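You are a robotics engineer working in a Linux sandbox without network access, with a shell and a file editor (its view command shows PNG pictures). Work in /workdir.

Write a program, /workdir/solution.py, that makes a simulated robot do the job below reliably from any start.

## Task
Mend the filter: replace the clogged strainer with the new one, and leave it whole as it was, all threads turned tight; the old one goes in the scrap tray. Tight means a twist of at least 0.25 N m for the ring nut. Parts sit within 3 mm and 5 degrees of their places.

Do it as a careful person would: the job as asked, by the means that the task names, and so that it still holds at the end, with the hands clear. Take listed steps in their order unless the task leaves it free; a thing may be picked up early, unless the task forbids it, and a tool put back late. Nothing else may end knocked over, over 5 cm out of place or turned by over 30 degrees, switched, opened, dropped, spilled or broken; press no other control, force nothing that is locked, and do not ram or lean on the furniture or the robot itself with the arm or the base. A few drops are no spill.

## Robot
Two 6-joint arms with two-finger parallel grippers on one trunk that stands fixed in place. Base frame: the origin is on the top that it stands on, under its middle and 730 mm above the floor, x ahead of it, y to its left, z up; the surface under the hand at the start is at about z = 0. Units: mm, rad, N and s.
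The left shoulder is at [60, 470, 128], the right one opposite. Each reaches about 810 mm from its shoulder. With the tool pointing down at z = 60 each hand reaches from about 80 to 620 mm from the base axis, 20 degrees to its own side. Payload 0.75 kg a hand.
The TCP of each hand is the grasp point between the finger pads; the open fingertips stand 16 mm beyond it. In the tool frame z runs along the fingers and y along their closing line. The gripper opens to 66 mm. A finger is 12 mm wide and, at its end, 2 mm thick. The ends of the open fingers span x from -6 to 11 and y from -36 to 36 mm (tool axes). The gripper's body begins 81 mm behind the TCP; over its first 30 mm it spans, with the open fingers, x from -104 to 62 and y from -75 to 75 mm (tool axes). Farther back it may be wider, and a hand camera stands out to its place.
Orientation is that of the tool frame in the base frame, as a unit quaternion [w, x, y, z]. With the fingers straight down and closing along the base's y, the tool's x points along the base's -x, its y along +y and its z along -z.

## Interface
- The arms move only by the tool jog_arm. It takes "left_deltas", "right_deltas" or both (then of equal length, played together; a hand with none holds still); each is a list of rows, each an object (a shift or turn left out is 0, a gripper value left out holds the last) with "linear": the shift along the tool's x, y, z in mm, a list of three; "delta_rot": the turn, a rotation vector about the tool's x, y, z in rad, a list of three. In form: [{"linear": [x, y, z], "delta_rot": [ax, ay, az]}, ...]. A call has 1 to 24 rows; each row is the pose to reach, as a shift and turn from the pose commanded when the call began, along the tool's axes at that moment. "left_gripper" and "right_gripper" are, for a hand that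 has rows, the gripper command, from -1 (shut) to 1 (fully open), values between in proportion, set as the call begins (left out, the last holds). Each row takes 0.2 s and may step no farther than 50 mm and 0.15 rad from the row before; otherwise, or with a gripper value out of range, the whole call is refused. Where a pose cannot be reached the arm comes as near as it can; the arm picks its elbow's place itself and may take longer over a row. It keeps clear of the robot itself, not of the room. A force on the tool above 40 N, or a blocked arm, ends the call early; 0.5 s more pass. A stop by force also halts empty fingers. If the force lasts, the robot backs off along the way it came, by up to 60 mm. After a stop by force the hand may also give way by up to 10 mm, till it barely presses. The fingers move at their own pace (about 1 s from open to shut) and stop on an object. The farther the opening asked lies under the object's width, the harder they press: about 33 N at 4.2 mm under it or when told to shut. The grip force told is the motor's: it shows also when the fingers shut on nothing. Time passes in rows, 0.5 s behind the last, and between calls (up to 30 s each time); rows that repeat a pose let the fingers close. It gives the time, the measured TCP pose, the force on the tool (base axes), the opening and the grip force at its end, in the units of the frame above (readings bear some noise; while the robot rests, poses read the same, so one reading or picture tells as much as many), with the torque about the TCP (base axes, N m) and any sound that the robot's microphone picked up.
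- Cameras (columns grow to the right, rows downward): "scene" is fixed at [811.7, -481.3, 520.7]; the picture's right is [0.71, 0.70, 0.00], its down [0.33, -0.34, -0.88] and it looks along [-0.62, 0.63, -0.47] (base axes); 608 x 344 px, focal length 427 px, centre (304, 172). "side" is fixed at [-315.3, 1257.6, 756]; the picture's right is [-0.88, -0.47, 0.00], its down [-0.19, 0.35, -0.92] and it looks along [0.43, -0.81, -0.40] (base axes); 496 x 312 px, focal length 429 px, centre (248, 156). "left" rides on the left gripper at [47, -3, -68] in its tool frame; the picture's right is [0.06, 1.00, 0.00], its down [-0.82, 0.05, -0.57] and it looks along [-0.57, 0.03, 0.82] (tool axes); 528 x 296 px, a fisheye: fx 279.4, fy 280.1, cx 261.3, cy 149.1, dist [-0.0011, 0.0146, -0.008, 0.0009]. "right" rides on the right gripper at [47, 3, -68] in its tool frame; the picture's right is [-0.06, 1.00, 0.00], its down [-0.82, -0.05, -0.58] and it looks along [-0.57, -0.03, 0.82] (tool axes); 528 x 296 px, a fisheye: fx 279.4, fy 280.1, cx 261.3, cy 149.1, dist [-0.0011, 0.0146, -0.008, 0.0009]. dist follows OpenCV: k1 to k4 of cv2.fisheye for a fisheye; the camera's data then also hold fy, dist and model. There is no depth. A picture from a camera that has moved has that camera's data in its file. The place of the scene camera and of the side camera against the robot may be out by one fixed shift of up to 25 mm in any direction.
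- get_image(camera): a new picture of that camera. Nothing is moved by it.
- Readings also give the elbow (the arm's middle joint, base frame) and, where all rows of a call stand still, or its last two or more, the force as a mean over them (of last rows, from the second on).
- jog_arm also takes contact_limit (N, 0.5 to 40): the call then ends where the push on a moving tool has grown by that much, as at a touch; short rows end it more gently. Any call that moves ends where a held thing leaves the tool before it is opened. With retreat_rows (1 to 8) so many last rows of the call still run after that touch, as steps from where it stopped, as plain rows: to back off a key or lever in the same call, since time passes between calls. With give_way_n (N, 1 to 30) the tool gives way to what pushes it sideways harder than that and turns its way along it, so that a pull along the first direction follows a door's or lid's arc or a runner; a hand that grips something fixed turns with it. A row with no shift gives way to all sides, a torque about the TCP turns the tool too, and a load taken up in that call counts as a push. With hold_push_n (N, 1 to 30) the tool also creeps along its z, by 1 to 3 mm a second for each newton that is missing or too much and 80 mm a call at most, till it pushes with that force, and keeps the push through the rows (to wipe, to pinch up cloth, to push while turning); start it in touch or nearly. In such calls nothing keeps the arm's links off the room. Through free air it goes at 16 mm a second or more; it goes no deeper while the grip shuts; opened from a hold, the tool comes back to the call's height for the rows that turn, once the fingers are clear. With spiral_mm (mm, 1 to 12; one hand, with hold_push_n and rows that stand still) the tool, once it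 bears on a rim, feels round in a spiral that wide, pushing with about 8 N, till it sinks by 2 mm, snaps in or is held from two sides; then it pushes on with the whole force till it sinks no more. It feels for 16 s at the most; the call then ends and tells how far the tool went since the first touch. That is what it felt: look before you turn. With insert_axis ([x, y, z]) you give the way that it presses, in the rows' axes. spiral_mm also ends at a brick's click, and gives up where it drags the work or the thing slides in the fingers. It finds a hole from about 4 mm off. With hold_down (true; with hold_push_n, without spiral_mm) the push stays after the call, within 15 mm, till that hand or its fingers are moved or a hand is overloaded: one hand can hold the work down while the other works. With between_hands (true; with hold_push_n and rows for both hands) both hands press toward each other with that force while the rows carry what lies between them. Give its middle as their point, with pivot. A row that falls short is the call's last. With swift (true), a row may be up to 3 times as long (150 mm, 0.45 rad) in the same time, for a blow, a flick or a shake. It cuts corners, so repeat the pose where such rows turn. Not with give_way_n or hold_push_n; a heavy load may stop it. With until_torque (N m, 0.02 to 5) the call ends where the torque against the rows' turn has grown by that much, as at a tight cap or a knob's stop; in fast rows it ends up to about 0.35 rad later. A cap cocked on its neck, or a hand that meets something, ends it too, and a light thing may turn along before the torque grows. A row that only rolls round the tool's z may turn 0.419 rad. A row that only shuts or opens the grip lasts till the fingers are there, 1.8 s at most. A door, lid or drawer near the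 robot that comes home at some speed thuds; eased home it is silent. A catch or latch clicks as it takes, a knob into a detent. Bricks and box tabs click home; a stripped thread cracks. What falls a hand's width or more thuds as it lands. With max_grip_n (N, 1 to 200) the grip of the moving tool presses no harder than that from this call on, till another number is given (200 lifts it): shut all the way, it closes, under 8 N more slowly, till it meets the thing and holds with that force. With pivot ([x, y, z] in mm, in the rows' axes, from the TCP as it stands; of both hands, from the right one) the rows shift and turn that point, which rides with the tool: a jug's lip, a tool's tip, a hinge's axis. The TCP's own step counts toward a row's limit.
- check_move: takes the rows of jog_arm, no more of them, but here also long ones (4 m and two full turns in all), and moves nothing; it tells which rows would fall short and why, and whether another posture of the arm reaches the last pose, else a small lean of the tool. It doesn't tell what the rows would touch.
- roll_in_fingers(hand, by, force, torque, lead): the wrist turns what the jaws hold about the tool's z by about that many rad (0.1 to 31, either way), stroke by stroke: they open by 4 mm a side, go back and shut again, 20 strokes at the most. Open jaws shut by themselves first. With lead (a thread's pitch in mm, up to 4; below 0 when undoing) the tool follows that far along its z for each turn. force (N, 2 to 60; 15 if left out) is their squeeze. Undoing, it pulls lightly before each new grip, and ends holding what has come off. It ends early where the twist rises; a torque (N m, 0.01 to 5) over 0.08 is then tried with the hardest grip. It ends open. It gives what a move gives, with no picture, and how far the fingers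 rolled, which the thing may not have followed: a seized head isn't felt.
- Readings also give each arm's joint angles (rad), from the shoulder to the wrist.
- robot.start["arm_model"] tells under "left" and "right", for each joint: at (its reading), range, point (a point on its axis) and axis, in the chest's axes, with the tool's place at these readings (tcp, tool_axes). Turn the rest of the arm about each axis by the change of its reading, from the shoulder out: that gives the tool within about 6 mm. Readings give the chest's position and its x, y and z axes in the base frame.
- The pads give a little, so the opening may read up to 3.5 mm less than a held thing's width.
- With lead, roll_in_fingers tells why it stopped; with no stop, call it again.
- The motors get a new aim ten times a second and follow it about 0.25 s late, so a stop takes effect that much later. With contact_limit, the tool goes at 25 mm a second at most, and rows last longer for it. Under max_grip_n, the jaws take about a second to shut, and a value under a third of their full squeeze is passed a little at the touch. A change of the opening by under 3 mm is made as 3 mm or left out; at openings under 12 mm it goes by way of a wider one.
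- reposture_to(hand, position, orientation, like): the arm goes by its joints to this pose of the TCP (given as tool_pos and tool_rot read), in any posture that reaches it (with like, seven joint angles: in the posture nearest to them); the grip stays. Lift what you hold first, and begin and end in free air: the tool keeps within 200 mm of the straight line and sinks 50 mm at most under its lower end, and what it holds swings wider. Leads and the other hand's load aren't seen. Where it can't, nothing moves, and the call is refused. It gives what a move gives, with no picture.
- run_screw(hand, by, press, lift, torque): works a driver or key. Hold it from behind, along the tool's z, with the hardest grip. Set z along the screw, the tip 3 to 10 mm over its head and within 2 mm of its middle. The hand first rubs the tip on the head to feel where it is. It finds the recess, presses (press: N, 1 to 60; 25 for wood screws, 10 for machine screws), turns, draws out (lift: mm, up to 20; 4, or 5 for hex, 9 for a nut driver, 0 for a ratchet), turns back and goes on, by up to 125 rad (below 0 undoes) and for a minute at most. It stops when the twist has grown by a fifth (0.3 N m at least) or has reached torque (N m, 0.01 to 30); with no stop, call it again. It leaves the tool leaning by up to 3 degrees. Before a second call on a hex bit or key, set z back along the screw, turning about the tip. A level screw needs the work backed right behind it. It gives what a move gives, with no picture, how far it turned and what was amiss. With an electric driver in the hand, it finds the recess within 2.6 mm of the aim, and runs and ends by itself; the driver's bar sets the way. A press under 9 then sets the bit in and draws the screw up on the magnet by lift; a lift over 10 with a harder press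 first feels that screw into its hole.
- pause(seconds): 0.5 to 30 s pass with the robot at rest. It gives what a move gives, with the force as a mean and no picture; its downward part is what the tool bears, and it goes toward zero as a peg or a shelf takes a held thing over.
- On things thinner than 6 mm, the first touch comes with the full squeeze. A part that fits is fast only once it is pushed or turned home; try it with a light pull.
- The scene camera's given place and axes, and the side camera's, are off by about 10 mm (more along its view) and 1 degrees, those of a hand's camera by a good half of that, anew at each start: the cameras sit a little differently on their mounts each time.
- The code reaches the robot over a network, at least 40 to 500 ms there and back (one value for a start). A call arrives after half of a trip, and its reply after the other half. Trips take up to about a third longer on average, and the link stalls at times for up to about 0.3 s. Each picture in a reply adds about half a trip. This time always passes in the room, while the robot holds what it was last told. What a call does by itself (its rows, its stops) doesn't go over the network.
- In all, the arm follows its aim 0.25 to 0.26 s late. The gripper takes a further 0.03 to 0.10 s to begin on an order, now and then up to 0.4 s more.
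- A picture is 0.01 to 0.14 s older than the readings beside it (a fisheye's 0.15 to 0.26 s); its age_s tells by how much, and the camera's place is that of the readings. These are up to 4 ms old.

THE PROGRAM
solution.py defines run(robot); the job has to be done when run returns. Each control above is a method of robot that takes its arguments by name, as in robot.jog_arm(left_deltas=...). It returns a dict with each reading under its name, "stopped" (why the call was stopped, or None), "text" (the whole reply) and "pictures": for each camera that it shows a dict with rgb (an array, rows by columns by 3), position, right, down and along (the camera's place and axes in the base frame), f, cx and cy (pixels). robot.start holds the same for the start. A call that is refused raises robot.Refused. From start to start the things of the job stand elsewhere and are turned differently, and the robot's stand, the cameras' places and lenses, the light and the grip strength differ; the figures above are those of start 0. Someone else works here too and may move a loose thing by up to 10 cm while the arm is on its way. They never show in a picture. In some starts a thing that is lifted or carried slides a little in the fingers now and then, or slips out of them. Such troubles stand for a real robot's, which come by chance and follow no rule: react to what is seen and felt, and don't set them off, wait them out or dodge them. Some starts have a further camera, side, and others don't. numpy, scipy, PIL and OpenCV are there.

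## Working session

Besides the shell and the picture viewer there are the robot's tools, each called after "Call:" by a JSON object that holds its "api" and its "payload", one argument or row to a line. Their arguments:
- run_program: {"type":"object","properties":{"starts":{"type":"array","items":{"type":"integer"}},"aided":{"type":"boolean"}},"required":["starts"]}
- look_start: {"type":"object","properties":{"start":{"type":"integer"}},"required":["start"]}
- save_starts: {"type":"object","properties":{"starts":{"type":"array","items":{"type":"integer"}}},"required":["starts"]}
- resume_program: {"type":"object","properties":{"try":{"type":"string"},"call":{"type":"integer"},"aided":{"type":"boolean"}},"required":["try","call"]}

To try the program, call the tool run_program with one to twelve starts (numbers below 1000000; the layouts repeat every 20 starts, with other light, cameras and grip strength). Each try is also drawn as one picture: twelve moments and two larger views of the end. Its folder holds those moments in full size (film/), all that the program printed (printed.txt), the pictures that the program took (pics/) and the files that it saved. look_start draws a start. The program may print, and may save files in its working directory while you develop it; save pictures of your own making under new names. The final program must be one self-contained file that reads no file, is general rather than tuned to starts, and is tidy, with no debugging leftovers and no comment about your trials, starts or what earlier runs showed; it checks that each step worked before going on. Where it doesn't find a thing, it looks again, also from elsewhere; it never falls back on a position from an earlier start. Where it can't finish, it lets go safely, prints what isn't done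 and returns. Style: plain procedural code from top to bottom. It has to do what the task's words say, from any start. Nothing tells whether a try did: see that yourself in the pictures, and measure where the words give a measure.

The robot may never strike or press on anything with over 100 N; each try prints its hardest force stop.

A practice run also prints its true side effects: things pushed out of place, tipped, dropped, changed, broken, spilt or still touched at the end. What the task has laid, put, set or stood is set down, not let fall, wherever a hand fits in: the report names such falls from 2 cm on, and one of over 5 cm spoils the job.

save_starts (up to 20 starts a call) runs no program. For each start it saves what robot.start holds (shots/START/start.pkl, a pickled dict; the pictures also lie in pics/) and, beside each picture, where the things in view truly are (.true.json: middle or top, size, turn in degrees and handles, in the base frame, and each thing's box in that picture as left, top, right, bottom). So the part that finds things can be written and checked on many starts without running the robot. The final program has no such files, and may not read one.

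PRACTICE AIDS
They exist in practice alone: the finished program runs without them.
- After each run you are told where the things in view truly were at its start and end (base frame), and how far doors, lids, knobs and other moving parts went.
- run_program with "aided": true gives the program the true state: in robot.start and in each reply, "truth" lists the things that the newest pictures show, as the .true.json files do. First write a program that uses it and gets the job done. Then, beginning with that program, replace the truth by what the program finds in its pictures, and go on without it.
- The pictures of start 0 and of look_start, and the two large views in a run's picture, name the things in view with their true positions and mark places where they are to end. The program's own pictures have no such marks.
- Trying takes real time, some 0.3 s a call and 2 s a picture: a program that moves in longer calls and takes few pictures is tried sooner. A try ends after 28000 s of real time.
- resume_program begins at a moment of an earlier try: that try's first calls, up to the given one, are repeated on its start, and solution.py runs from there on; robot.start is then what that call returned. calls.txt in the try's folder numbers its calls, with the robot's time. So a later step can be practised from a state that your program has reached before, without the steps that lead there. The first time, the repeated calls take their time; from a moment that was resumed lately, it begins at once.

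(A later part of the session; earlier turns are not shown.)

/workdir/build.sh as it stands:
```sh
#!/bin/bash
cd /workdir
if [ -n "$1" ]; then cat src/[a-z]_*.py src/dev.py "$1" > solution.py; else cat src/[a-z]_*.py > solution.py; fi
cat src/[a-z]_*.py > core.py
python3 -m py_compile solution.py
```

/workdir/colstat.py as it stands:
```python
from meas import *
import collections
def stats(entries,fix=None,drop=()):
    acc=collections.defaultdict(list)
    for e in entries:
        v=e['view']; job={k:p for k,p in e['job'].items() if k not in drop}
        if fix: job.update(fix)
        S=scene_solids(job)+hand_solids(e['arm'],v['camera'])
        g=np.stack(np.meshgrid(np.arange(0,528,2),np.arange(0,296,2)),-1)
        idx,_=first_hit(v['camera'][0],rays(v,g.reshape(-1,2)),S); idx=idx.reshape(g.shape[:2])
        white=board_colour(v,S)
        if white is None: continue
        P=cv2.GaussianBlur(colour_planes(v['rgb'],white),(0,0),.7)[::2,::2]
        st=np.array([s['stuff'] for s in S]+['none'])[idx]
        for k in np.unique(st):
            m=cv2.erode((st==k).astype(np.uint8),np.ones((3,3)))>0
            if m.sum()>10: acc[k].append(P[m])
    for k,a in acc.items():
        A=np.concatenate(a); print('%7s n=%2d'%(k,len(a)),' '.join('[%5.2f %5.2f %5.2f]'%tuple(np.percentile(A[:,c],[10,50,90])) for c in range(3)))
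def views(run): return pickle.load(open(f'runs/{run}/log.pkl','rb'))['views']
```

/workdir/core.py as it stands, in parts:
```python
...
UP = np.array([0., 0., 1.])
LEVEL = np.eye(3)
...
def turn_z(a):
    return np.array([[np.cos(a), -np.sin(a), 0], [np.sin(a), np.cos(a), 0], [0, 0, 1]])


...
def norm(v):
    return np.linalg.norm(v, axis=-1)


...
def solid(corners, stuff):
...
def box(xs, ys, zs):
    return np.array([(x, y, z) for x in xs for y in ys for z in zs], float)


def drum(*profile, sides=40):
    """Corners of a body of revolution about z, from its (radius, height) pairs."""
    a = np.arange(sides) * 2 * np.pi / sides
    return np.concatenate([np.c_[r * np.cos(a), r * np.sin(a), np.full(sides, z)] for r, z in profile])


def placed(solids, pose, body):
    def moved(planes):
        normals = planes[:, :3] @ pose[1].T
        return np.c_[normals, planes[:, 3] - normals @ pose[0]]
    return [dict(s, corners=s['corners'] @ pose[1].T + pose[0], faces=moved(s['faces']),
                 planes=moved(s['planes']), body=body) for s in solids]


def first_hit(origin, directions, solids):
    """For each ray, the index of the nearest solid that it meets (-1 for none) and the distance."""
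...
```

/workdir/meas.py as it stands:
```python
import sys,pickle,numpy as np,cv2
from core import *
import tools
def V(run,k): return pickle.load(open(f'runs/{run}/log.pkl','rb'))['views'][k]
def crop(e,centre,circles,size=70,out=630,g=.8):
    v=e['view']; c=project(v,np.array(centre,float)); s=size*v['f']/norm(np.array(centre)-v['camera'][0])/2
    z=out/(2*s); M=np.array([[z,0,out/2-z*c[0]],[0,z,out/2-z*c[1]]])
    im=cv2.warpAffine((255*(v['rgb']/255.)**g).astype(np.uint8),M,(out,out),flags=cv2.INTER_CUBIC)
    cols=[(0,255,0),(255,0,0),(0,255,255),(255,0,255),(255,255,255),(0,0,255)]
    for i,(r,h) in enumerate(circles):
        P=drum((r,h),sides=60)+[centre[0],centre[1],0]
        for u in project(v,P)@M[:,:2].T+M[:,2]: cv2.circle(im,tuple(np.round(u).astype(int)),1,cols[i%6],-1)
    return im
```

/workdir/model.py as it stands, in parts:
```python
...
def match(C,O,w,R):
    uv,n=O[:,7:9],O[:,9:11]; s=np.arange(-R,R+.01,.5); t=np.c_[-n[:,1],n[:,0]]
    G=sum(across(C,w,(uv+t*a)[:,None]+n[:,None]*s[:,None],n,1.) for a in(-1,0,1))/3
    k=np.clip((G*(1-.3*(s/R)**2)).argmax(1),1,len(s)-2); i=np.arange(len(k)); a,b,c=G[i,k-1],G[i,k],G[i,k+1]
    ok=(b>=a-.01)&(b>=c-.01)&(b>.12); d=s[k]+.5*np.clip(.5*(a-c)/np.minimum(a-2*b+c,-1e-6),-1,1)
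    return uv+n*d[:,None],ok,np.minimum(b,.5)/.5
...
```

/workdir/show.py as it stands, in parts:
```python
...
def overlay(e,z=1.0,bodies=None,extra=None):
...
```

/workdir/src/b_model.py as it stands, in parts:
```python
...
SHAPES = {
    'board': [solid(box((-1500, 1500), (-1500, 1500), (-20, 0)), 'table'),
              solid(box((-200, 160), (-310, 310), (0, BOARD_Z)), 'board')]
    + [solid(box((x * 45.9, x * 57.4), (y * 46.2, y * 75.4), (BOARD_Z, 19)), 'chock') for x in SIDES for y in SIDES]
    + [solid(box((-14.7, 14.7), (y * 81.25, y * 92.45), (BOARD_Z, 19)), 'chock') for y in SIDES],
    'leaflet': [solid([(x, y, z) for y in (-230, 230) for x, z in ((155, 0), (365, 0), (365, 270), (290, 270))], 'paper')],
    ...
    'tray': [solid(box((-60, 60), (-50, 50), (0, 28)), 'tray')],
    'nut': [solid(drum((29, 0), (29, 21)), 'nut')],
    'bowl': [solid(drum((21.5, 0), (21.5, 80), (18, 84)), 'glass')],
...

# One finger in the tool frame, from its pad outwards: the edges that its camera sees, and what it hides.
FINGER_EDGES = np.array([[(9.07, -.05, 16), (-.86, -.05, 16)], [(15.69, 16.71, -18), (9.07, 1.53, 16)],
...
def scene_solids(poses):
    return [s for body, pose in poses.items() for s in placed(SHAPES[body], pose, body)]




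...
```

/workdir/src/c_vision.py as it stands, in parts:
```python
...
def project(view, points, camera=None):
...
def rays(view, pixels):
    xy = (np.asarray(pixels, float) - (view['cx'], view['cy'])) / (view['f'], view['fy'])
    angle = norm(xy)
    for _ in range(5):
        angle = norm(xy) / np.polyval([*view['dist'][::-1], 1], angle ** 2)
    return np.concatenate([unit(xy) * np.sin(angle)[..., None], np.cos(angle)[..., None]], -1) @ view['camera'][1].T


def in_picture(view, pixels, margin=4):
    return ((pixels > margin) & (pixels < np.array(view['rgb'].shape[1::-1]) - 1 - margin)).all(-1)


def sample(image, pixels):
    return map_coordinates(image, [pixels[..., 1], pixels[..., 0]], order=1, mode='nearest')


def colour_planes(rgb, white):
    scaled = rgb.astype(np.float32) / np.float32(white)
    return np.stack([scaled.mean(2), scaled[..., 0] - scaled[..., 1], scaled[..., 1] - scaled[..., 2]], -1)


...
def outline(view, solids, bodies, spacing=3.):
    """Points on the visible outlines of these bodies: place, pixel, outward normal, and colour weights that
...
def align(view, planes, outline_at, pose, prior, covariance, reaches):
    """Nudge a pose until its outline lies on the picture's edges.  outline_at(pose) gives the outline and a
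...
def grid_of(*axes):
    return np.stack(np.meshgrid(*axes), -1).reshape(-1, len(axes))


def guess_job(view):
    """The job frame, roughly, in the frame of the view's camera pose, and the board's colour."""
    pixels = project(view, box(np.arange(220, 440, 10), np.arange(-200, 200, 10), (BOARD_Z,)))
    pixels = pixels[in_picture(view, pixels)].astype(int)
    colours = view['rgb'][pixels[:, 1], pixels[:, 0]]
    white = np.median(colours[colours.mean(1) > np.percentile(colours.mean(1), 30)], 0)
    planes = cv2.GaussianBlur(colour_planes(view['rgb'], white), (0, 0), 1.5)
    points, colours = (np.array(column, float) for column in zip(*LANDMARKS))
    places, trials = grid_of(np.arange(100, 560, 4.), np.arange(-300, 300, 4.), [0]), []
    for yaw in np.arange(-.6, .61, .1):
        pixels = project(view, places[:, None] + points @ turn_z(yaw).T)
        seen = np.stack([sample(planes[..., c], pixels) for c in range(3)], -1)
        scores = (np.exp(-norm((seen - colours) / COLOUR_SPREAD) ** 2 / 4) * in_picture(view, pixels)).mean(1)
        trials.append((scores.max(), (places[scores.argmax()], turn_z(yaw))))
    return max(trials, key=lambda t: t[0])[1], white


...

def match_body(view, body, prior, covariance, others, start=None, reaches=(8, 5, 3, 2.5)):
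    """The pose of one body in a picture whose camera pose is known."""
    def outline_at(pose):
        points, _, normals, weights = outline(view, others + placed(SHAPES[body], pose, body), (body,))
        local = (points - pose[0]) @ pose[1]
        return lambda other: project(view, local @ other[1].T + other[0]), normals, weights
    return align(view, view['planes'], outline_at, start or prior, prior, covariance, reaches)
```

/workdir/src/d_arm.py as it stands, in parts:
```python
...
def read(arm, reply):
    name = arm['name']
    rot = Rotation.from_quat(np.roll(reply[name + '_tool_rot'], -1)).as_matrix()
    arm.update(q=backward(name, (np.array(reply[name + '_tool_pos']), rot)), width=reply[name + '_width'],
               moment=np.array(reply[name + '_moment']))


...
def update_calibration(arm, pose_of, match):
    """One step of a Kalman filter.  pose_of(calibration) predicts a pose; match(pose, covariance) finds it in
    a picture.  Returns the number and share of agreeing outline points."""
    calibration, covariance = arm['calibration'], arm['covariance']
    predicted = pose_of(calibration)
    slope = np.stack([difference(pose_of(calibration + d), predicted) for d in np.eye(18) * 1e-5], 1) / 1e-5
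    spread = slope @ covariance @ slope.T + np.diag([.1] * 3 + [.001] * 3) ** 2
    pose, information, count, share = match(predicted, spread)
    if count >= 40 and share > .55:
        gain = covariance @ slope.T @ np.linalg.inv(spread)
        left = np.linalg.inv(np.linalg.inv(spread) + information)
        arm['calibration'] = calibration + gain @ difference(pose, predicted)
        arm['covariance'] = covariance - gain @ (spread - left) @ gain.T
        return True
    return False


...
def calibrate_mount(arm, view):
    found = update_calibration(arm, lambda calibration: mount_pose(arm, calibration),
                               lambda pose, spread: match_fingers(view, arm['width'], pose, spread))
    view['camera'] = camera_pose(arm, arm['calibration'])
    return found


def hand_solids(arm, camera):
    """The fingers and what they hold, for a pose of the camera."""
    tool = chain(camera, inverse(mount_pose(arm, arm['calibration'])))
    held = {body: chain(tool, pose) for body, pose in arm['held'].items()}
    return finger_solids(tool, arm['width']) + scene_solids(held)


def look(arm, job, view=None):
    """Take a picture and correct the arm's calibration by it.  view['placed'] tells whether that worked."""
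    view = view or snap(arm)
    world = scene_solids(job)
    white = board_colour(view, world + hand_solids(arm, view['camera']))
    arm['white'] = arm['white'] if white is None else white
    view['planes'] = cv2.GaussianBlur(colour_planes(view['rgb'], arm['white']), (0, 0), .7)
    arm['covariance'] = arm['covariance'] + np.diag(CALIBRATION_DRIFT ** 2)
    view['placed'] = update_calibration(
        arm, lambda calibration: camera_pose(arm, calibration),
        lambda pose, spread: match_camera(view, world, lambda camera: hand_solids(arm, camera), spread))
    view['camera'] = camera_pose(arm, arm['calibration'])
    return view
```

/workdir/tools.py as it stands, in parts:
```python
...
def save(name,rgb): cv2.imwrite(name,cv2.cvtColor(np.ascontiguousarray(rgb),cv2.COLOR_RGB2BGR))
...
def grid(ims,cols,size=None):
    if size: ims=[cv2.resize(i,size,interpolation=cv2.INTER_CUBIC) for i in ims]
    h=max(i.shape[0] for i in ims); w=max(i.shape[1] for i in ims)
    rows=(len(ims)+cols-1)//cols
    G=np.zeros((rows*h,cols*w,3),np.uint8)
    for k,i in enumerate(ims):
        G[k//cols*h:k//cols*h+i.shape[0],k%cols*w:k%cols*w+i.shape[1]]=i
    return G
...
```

```bash
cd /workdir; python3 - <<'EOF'
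from colstat import *
ims=[]
for n in (21,23,34,38,44):
    L=views(f'012_start{n}'); N=L[-1]['job']['new'][0]
    row=[]
    for k in (0,2,3,4,-2):
        row.append(crop(L[k],N+28*UP,[],100,380,1.))
    ims+=row
tools.save('v/a.png',tools.grid(ims,5))
for n in (21,23,34,38,44): 
    print(n); stats(views(f'012_start{n}')[1:])
EOF
```

```text
21
  board n= 5 [ 0.78  1.01  1.20] [-0.02 -0.00  0.02] [-0.07 -0.01  0.04]
  brass n= 4 [ 0.24  0.62  0.93] [ 0.11  0.26  0.34] [ 0.16  0.37  0.51]
  chock n= 5 [ 0.54  0.77  0.86] [ 0.29  0.32  0.36] [ 0.16  0.20  0.24]
 finger n= 5 [ 0.21  0.33  1.22] [ 0.03  0.05  0.13] [-0.03  0.03  0.09]
  glass n= 4 [ 0.38  0.53  0.74] [-0.09  0.03  0.16] [-0.28  0.00  0.12]
    nut n= 4 [ 0.22  0.32  0.71] [ 0.02  0.04  0.06] [-0.07  0.01  0.05]
  paper n= 5 [ 0.45  1.29  1.76] [-0.01  0.07  0.18] [-0.15 -0.02  0.15]
  plate n= 5 [ 0.34  0.53  0.65] [ 0.02  0.03  0.05] [-0.07 -0.04  0.03]
  steel n= 4 [ 0.36  0.84  1.14] [ 0.02  0.06  0.11] [-0.10 -0.02  0.07]
  table n= 5 [ 0.58  1.23  1.47] [ 0.07  0.26  0.33] [ 0.02  0.23  0.32]
   tray n= 4 [ 0.40  0.57  0.70] [ 0.61  0.82  0.99] [ 0.01  0.04  0.05]
   mesh n= 4 [ 0.31  0.98  1.49] [ 0.01  0.06  0.14] [-0.15  0.03  0.11]
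   none n= 1 [ 0.24  1.19  1.39] [ 0.09  0.22  0.34] [ 0.07  0.20  0.38]
23
  board n= 6 [ 0.80  1.00  1.14] [-0.02 -0.00  0.03] [-0.05  0.00  0.05]
  brass n= 6 [ 0.24  0.53  1.04] [ 0.10  0.20  0.32] [ 0.15  0.29  0.49]
  chock n= 6 [ 0.51  0.73  0.88] [ 0.23  0.29  0.36] [ 0.11  0.18  0.24]
 finger n= 6 [ 0.20  0.33  1.18] [ 0.03  0.05  0.14] [-0.01  0.03  0.10]
  glass n= 5 [ 0.29  0.42  0.99] [-0.09  0.04  0.12] [-0.31  0.03  0.09]
   mesh n= 5 [ 0.27  0.84  1.50] [ 0.03  0.09  0.14] [-0.09  0.05  0.13]
    nut n= 6 [ 0.18  0.25  0.56] [ 0.02  0.03  0.04] [-0.03  0.01  0.04]
  paper n= 6 [ 0.51  1.40  1.75] [ 0.04  0.09  0.19] [-0.13 -0.02  0.15]
  plate n= 6 [ 0.34  0.47  0.66] [ 0.02  0.03  0.05] [-0.05 -0.01  0.01]
  steel n= 5 [ 0.32  0.75  1.52] [ 0.02  0.06  0.09] [-0.12  0.00  0.06]
  table n= 6 [ 0.94  1.26  1.48] [ 0.14  0.25  0.33] [ 0.15  0.23  0.32]
   tray n= 5 [ 0.33  0.53  0.76] [ 0.49  0.75  0.99] [ 0.02  0.04  0.05]
   none n= 3 [ 0.31  1.16  1.39] [ 0.06  0.21  0.34] [ 0.06  0.24  0.41]
34
  board n= 5 [ 0.72  1.01  1.17] [-0.01 -0.00  0.02] [-0.05 -0.00  0.04]
  brass n= 4 [ 0.27  0.66  0.81] [ 0.12  0.29  0.35] [ 0.17  0.40  0.47]
  chock n= 5 [ 0.63  0.79  1.17] [ 0.28  0.34  0.37] [ 0.07  0.21  0.26]
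 finger n= 5 [ 0.19  0.29  1.15] [ 0.03  0.05  0.15] [-0.02  0.03  0.11]
  glass n= 4 [ 0.36  0.52  0.80] [-0.12  0.01  0.13] [-0.31 -0.01  0.09]
   mesh n= 5 [ 0.30  0.84  1.44] [ 0.03  0.05  0.11] [-0.12 -0.01  0.08]
    nut n= 4 [ 0.25  0.34  0.48] [ 0.03  0.04  0.05] [-0.03 -0.01  0.03]
  paper n= 5 [ 0.53  1.38  1.77] [ 0.00  0.05  0.18] [-0.18 -0.05  0.15]
  plate n= 5 [ 0.33  0.53  0.64] [ 0.02  0.03  0.04] [-0.06 -0.04  0.02]
  steel n= 3 [ 0.38  0.72  0.93] [ 0.02  0.07  0.08] [-0.04 -0.02  0.02]
  table n= 5 [ 0.97  1.23  1.40] [ 0.22  0.29  0.32] [ 0.18  0.27  0.31]
   tray n= 2 [ 0.40  0.55  0.64] [ 0.60  0.84  0.95] [ 0.02  0.04  0.05]
38
  board n= 6 [ 0.82  1.00  1.15] [-0.02 -0.00  0.03] [-0.06 -0.01  0.05]
  brass n= 3 [ 0.27  0.65  0.89] [ 0.10  0.28  0.34] [ 0.17  0.39  0.49]
  chock n= 6 [ 0.59  0.76  0.89] [ 0.29  0.34  0.37] [ 0.17  0.20  0.24]
 finger n= 6 [ 0.24  0.32  1.16] [ 0.02  0.05  0.15] [-0.02  0.03  0.10]
  glass n= 3 [ 0.41  0.60  0.98] [-0.13 -0.01  0.15] [-0.32 -0.03  0.10]
   mesh n= 5 [ 0.29  1.05  1.71] [ 0.01  0.05  0.16] [-0.17  0.01  0.14]
    nut n= 3 [ 0.23  0.34  0.54] [ 0.02  0.03  0.05] [-0.05 -0.01  0.03]
  paper n= 6 [ 0.53  1.36  1.74] [ 0.02  0.07  0.18] [-0.14 -0.05  0.14]
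  plate n= 6 [ 0.41  0.52  0.63] [ 0.02  0.03  0.05] [-0.07 -0.04  0.01]
  steel n= 3 [ 0.36  0.82  1.12] [ 0.01  0.05  0.09] [-0.09 -0.03  0.03]
  table n= 6 [ 1.04  1.24  1.36] [ 0.13  0.31  0.35] [ 0.19  0.30  0.35]
   none n= 1 [ 0.98  1.33  1.39] [ 0.17  0.23  0.36] [ 0.32  0.35  0.37]
   tray n= 2 [ 0.45  0.58  0.67] [ 0.64  0.81  0.96] [ 0.00  0.03  0.05]
44
  board n= 6 [ 0.86  1.00  1.17] [-0.02 -0.01  0.01] [-0.06 -0.00  0.04]
  brass n= 6 [ 0.23  0.42  0.86] [ 0.13  0.23  0.34] [ 0.18  0.28  0.48]
  chock n= 6 [ 0.53  0.77  0.91] [ 0.23  0.29  0.36] [ 0.11  0.17  0.25]
 finger n= 6 [ 0.22  0.34  1.24] [ 0.03  0.05  0.12] [-0.04  0.03  0.10]
  glass n= 6 [ 0.35  0.54  0.85] [-0.11  0.04  0.15] [-0.26  0.00  0.11]
    nut n= 6 [ 0.19  0.27  0.54] [ 0.02  0.04  0.05] [-0.04  0.01  0.04]
  paper n= 6 [ 0.47  1.30  1.64] [ 0.01  0.05  0.18] [-0.12 -0.02  0.16]
  plate n= 6 [ 0.40  0.53  0.75] [ 0.02  0.03  0.05] [-0.07 -0.04 -0.00]
  steel n= 5 [ 0.32  0.70  1.13] [ 0.02  0.05  0.09] [-0.08 -0.01  0.06]
  table n= 6 [ 0.64  1.27  1.47] [ 0.05  0.26  0.33] [-0.02  0.25  0.34]
   tray n= 6 [ 0.39  0.64  0.77] [ 0.59  0.89  1.10] [ 0.01  0.04  0.05]
   mesh n= 4 [ 0.27  0.97  1.65] [-0.01  0.05  0.13] [-0.17  0.04  0.13]
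   none n= 1 [ 0.86  1.41  1.49] [ 0.24  0.29  0.37] [ 0.17  0.31  0.34]
```

View /workdir/v/a.png

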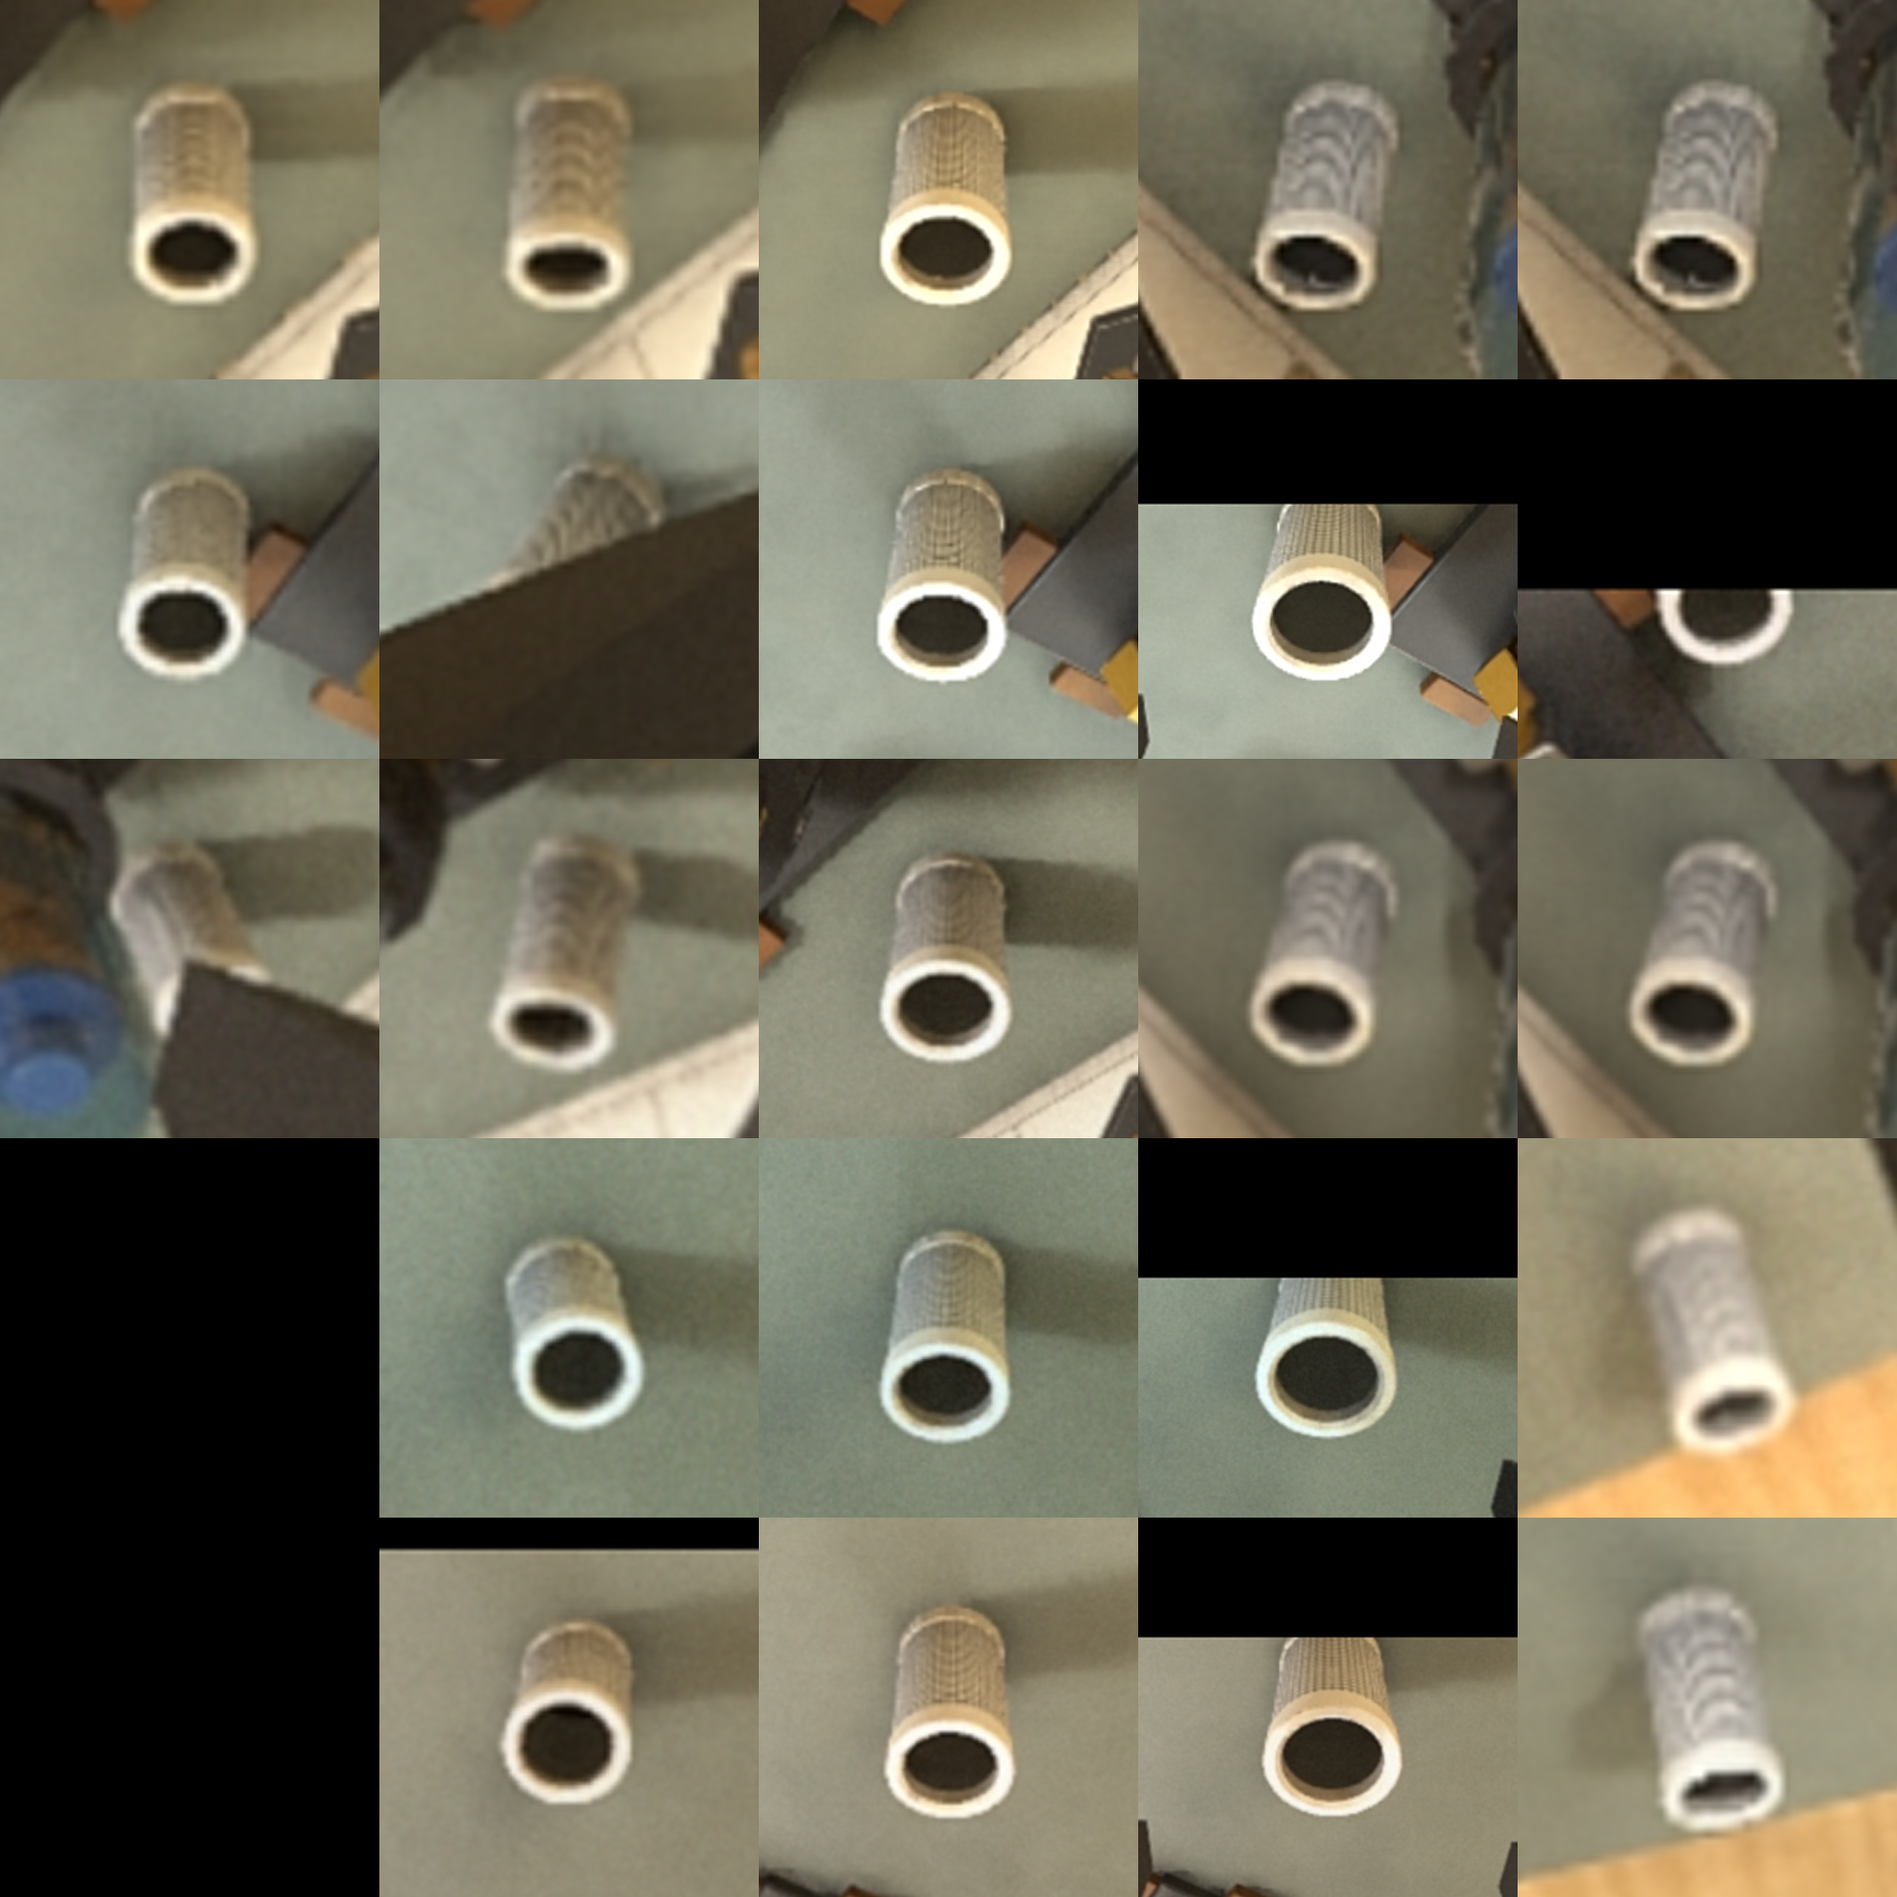

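```bash
cd /workdir && python3 - <<'EOF'
s=open('src/b_model.py').read()
a=s.index("    'nut': [solid"); b=s.index("# One finger")
s=s[:a]+'''    'bowl': [solid(drum((28.8, 0), (28.8, 21)), 'nut'), solid(drum((21.5, 21), (21.5, 90), (18, 94)), 'glass')],
    'cap': [solid(drum((8, 0), (11, 3), (11, 8)), 'cap'), solid(drum((16, 8), (16, 11)), 'cap'),
            solid(drum((8, 11), (8, 24)), 'cap')],
    'old': [solid(drum((14.8, 0), (14.8, 55)), 'dirt')],
    'new': [solid(drum((14.6, .2), (14.6, 54.8)), 'mesh')]
    + [solid(drum((r, z), (r, z + .2)), stuff) for r, z, stuff in
       ((15, 0, 'rim'), (15, 54.8, 'rim'), (11.5, -.1, 'bore'), (11.5, 54.9, 'bore'))],
}
# The bowl is handled together with its ring nut and has the nut's pose.
NAMES = dict(bowl='bowl', cap='swirl cap', old='clogged strainer', new='new strainer', tray='scrap tray')
SEATS = dict(bowl=63.7, cap=120., old=73., new=73.)
NUT_TIGHT_Z, TRAY_FLOOR_Z, PITCH = 57., 16., 2.

# Brightness, redness and yellowness of each stuff in a picture scaled to the board's colour, and their spread.
COLOURS = dict(table=(1.3, .26, .22), board=(1, 0, 0), plate=(.53, .04, -.03), chock=(.78, .31, .18),
               brass=(.66, .27, .37), steel=(.75, .05, -.03), nut=(.3, .04, 0), tray=(.55, .78, .04),
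               seal=(.35, .03, -.02), cap=(.7, -.2, -.4), dirt=(.5, .3, .2), mesh=(1.05, .1, .02),
               rim=(1.65, .1, 0), bore=(.3, .04, .02))
COLOUR_SPREAD = np.array([.22, .05, .09])

# Points of each loose thing that show one stuff from anywhere above.
MARKS = dict(bowl=dict(nut=drum((25.5, 19), (25, 8), sides=8)), cap=dict(cap=drum((13, 10), (5, 20), sides=8)),
             old=dict(dirt=drum((11, 6), (11, 20), (11, 35), (11, 49), sides=4)),
             new=dict(rim=drum((13.2, 55), sides=12), bore=drum((5, 55), sides=6), mesh=drum((9, 8), (9, 20), sides=3)),
             tray=dict(tray=box((-55, -20, 20, 55), (-45, 0, 45), (4, 24))))

'''+s[b:]
open('src/b_model.py','w').write(s)

s=open('src/c_vision.py').read()
a=s.index("def match_body(")
s=s[:a]+'''def likeness(planes, colour):
    return np.exp(-norm((planes - colour) / COLOUR_SPREAD) ** 2 / 4)


def search_body(view, body, places, rots, others):
    """The place and rotation at which a body best explains the colours that the other solids do not."""
    pixels = grid_of(np.arange(0, view['rgb'].shape[1], 4), np.arange(0, view['rgb'].shape[0], 4))
    index, _ = first_hit(view['camera'][0], rays(view, pixels), others)
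    colours = np.array([COLOURS.get(s['stuff'], (np.nan,) * 3) for s in others] + [(np.nan,) * 3], np.float32)
    expected = colours[index].reshape(-1, len(np.unique(pixels[:, 0])), 3).repeat(4, 0).repeat(4, 1)
    explained = likeness(view['planes'], expected[:view['rgb'].shape[0], :view['rgb'].shape[1]])
    gains = {stuff: np.nan_to_num(likeness(view['planes'], COLOURS[stuff]) - explained).clip(-.3) for stuff in MARKS[body]}
    trials = []
    for rot in rots:
        scores = []
        for stuff, points in MARKS[body].items():
            pixels = project(view, places[:, None] + points @ rot.T)
            scores.append(sample(gains[stuff], pixels) * in_picture(view, pixels, 0))
        scores = np.concatenate(scores, 1).mean(1)
        trials.append((scores.max(), (places[scores.argmax()], rot)))
    return max(trials, key=lambda t: t[0])


def match_body(view, body, prior, covariance, others, reaches=(6, 4, 3, 2.5)):
    """The pose of one body in a picture whose camera pose is known, or None if its outline is not there."""
    def outline_at(pose):
        points, _, normals, weights = outline(view, others + placed(SHAPES[body], pose, body), (body,), 2.)
        local = (points - pose[0]) @ pose[1]
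        return lambda other: project(view, local @ other[1].T + other[0]), normals, weights
    pose, _, count, share = align(view, view['planes'], outline_at, prior, prior, covariance, reaches)
    return pose if count >= 16 and share > .55 else None


def spread(shifts, turns, pivot=(0, 0, 0)):
    """The covariance of a pose that shifts and turns by about so much, round a point at this offset."""
    lever = np.eye(6)
    lever[:3, 3:] = np.cross(np.eye(3), pivot)
    return lever @ np.diag(np.maximum(np.r_[shifts, turns], [1e-2] * 3 + [1e-4] * 3) ** 2) @ lever.T


'''
s=s.replace("scores = (np.exp(-norm((seen - colours) / COLOUR_SPREAD) ** 2 / 4) * in_picture(view, pixels)).mean(1)","scores = (likeness(seen, colours) * in_picture(view, pixels)).mean(1)")
open('src/c_vision.py','w').write(s)
s=open('src/d_arm.py').read()
s=s.replace("""    spread = slope @ covariance @ slope.T + np.diag([.1] * 3 + [.001] * 3) ** 2
    pose, information, count, share = match(predicted, spread)""","""    doubt = slope @ covariance @ slope.T + spread([.1] * 3, [.001] * 3)
    pose, information, count, share = match(predicted, doubt)""").replace("np.linalg.inv(spread)","np.linalg.inv(doubt)").replace("(spread - left)","(doubt - left)").replace("lambda pose, spread:","lambda pose, doubt:").replace("pose, spread))","pose, doubt))").replace("camera), spread))","camera), doubt))")
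open('src/d_arm.py','w').write(s)
EOF
./build.sh; cat > t10.py <<'EOF'
from colstat import *
import core,time
_al=core.align
def al(*a):
    r=_al(*a); al.last=r[2:]; return r
core.align=al
def prep(e):
    v=dict(e['view']); v['planes']=cv2.GaussianBlur(colour_planes(v['rgb'],e['arm']['white']),(0,0),.7); return v
def fixjob(job):
    job=dict(job)
    if 'nut' in job: job['bowl']=job.pop('nut')
    return job
def test(e,body,tag):
    v=prep(e); job=fixjob(e['job']); true=job.pop(body,None)
    others=scene_solids(job)+hand_solids(e['arm'],v['camera'])
    t=time.time()
    places=grid_of(np.arange(-195,160,3.),np.arange(-305,310,3.),[12.]) if body!='tray' else grid_of(np.arange(-195,160,6.),np.arange(-305,310,6.),[12.])
    sc,pose=search_body(v,body,places,[LEVEL] if body!='tray' else [turn_z(a) for a in np.arange(0,3.1,.2)],others)
    r=match_body(v,body,pose,spread((5,5,0),(0,0,.1*(body=='tray'))),others)
    print(tag,body,'score %.2f'%sc,'coarse',(pose[0]-true[0])[:2].round(1) if true else pose[0],'fine',None if r is None else ((r[0]-true[0])[:2].round(1) if true else r[0].round()),al.last[0],'%.2f'%al.last[1],'%.1fs'%(time.time()-t))
if __name__=='__main__':
    for n in (21,23,34,38,44):
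        L=views(f'012_start{n}')
        for k in range(1,len(L)): test(L[k],'new',(n,k))
        test(L[-1],'tray',n)
EOF
python3 t10.py
```

```text
(21, 1) new score 0.06 coarse [-282. -102.] fine None 5 0.08 0.2s
(21, 2) new score 0.40 coarse [0. 3.] fine [0.  0.1] 26 0.74 0.2s
(21, 3) new score 0.43 coarse [0. 3.] fine [ 0.1 -0.3] 152 0.87 0.2s
(21, 4) new score 0.14 coarse [0. 0.] fine [-0.1  0.5] 32 0.71 0.2s
(21, 5) new score 0.04 coarse [-3. -3.] fine [-1.4  0.1] 21 0.60 0.2s
21 tray score 0.37 coarse [5. 6.] fine [ 2.2 -0.1] 123 0.81 0.4s
(23, 1) new score 0.46 coarse [-2.  3.] fine [-0.6 -0.2] 136 0.96 0.2s
(23, 2) new score 0.10 coarse [-116. -141.] fine None 3 0.30 0.2s
(23, 3) new score 0.56 coarse [-2.  0.] fine [-0.9  0. ] 151 0.86 0.2s
(23, 4) new score 0.55 coarse [-2.  0.] fine [-0.6 -0.2] 168 0.76 0.2s
(23, 5) new score 0.18 coarse [-2.  0.] fine [-0.7 -0. ] 31 0.78 0.2s
(23, 6) new score 0.05 coarse [223.  33.] fine None 5 0.31 0.2s
23 tray score 0.33 coarse [-1.  0.] fine [2.3 0. ] 112 0.78 0.4s
(34, 1) new score 0.19 coarse [-1.  3.] fine [-0.7 -0.2] 41 0.93 0.2s
(34, 2) new score 0.23 coarse [-1.  0.] fine [-0.1 -0.2] 32 0.94 0.2s
(34, 3) new score 0.34 coarse [-1.  0.] fine [-0.1 -0.2] 146 0.86 0.2s
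(34, 4) new score 0.25 coarse [-1.  0.] fine [-0.  -0.1] 53 0.85 0.2s
(34, 5) new score 0.06 coarse [-1. -3.] fine [-0.1  0.1] 30 0.83 0.2s
34 tray score 0.37 coarse [5. 0.] fine [ 2.2 -0.1] 121 0.79 0.4s
(38, 1) new score 0.14 coarse [0. 0.] fine [-1.1  2. ] 25 0.83 0.2s
(38, 2) new score 0.37 coarse [-3.  0.] fine [-0.4  0.6] 96 0.89 0.2s
(38, 3) new score 0.41 coarse [-3.  0.] fine [0.1 0. ] 156 0.87 0.2s
(38, 4) new score 0.43 coarse [0. 0.] fine [-0.4  0.5] 173 0.76 0.2s
(38, 5) new score 0.06 coarse [0. 0.] fine None 8 0.23 0.2s
(38, 6) new score 0.04 coarse [ 171. -195.] fine None 3 0.25 0.2s
38 tray score 0.40 coarse [-7. 18.] fine None 81 0.48 0.4s
(44, 1) new score 0.07 coarse [-141. -471.] fine None 2 0.08 0.2s
(44, 2) new score 0.39 coarse [ 189. -426.] fine None 1 0.05 0.2s
(44, 3) new score 0.44 coarse [0. 3.] fine [-0.3  1.1] 160 0.88 0.2s
(44, 4) new score 0.51 coarse [0. 3.] fine [-0.2  1.5] 160 0.67 0.2s
(44, 5) new score 0.07 coarse [0. 0.] fine None 12 0.36 0.2s
(44, 6) new score 0.02 coarse [204. -90.] fine None 2 0.25 0.2s
44 tray score 0.28 coarse [ 5. 12.] fine None 51 0.34 0.4s
```

```bash
cd /workdir && python3 - <<'EOF'
from t10 import *
import show
ims=[]
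for n,k in ((44,2),(44,-1),(38,-1),(21,-1)):
    e=views(f'012_start{n}')[k]; e['job']=fixjob(e['job']); ims.append(show.overlay(e,1.7))
tools.save('v/a.png',tools.grid(ims,2))
EOF
```

```text
(no output)
```

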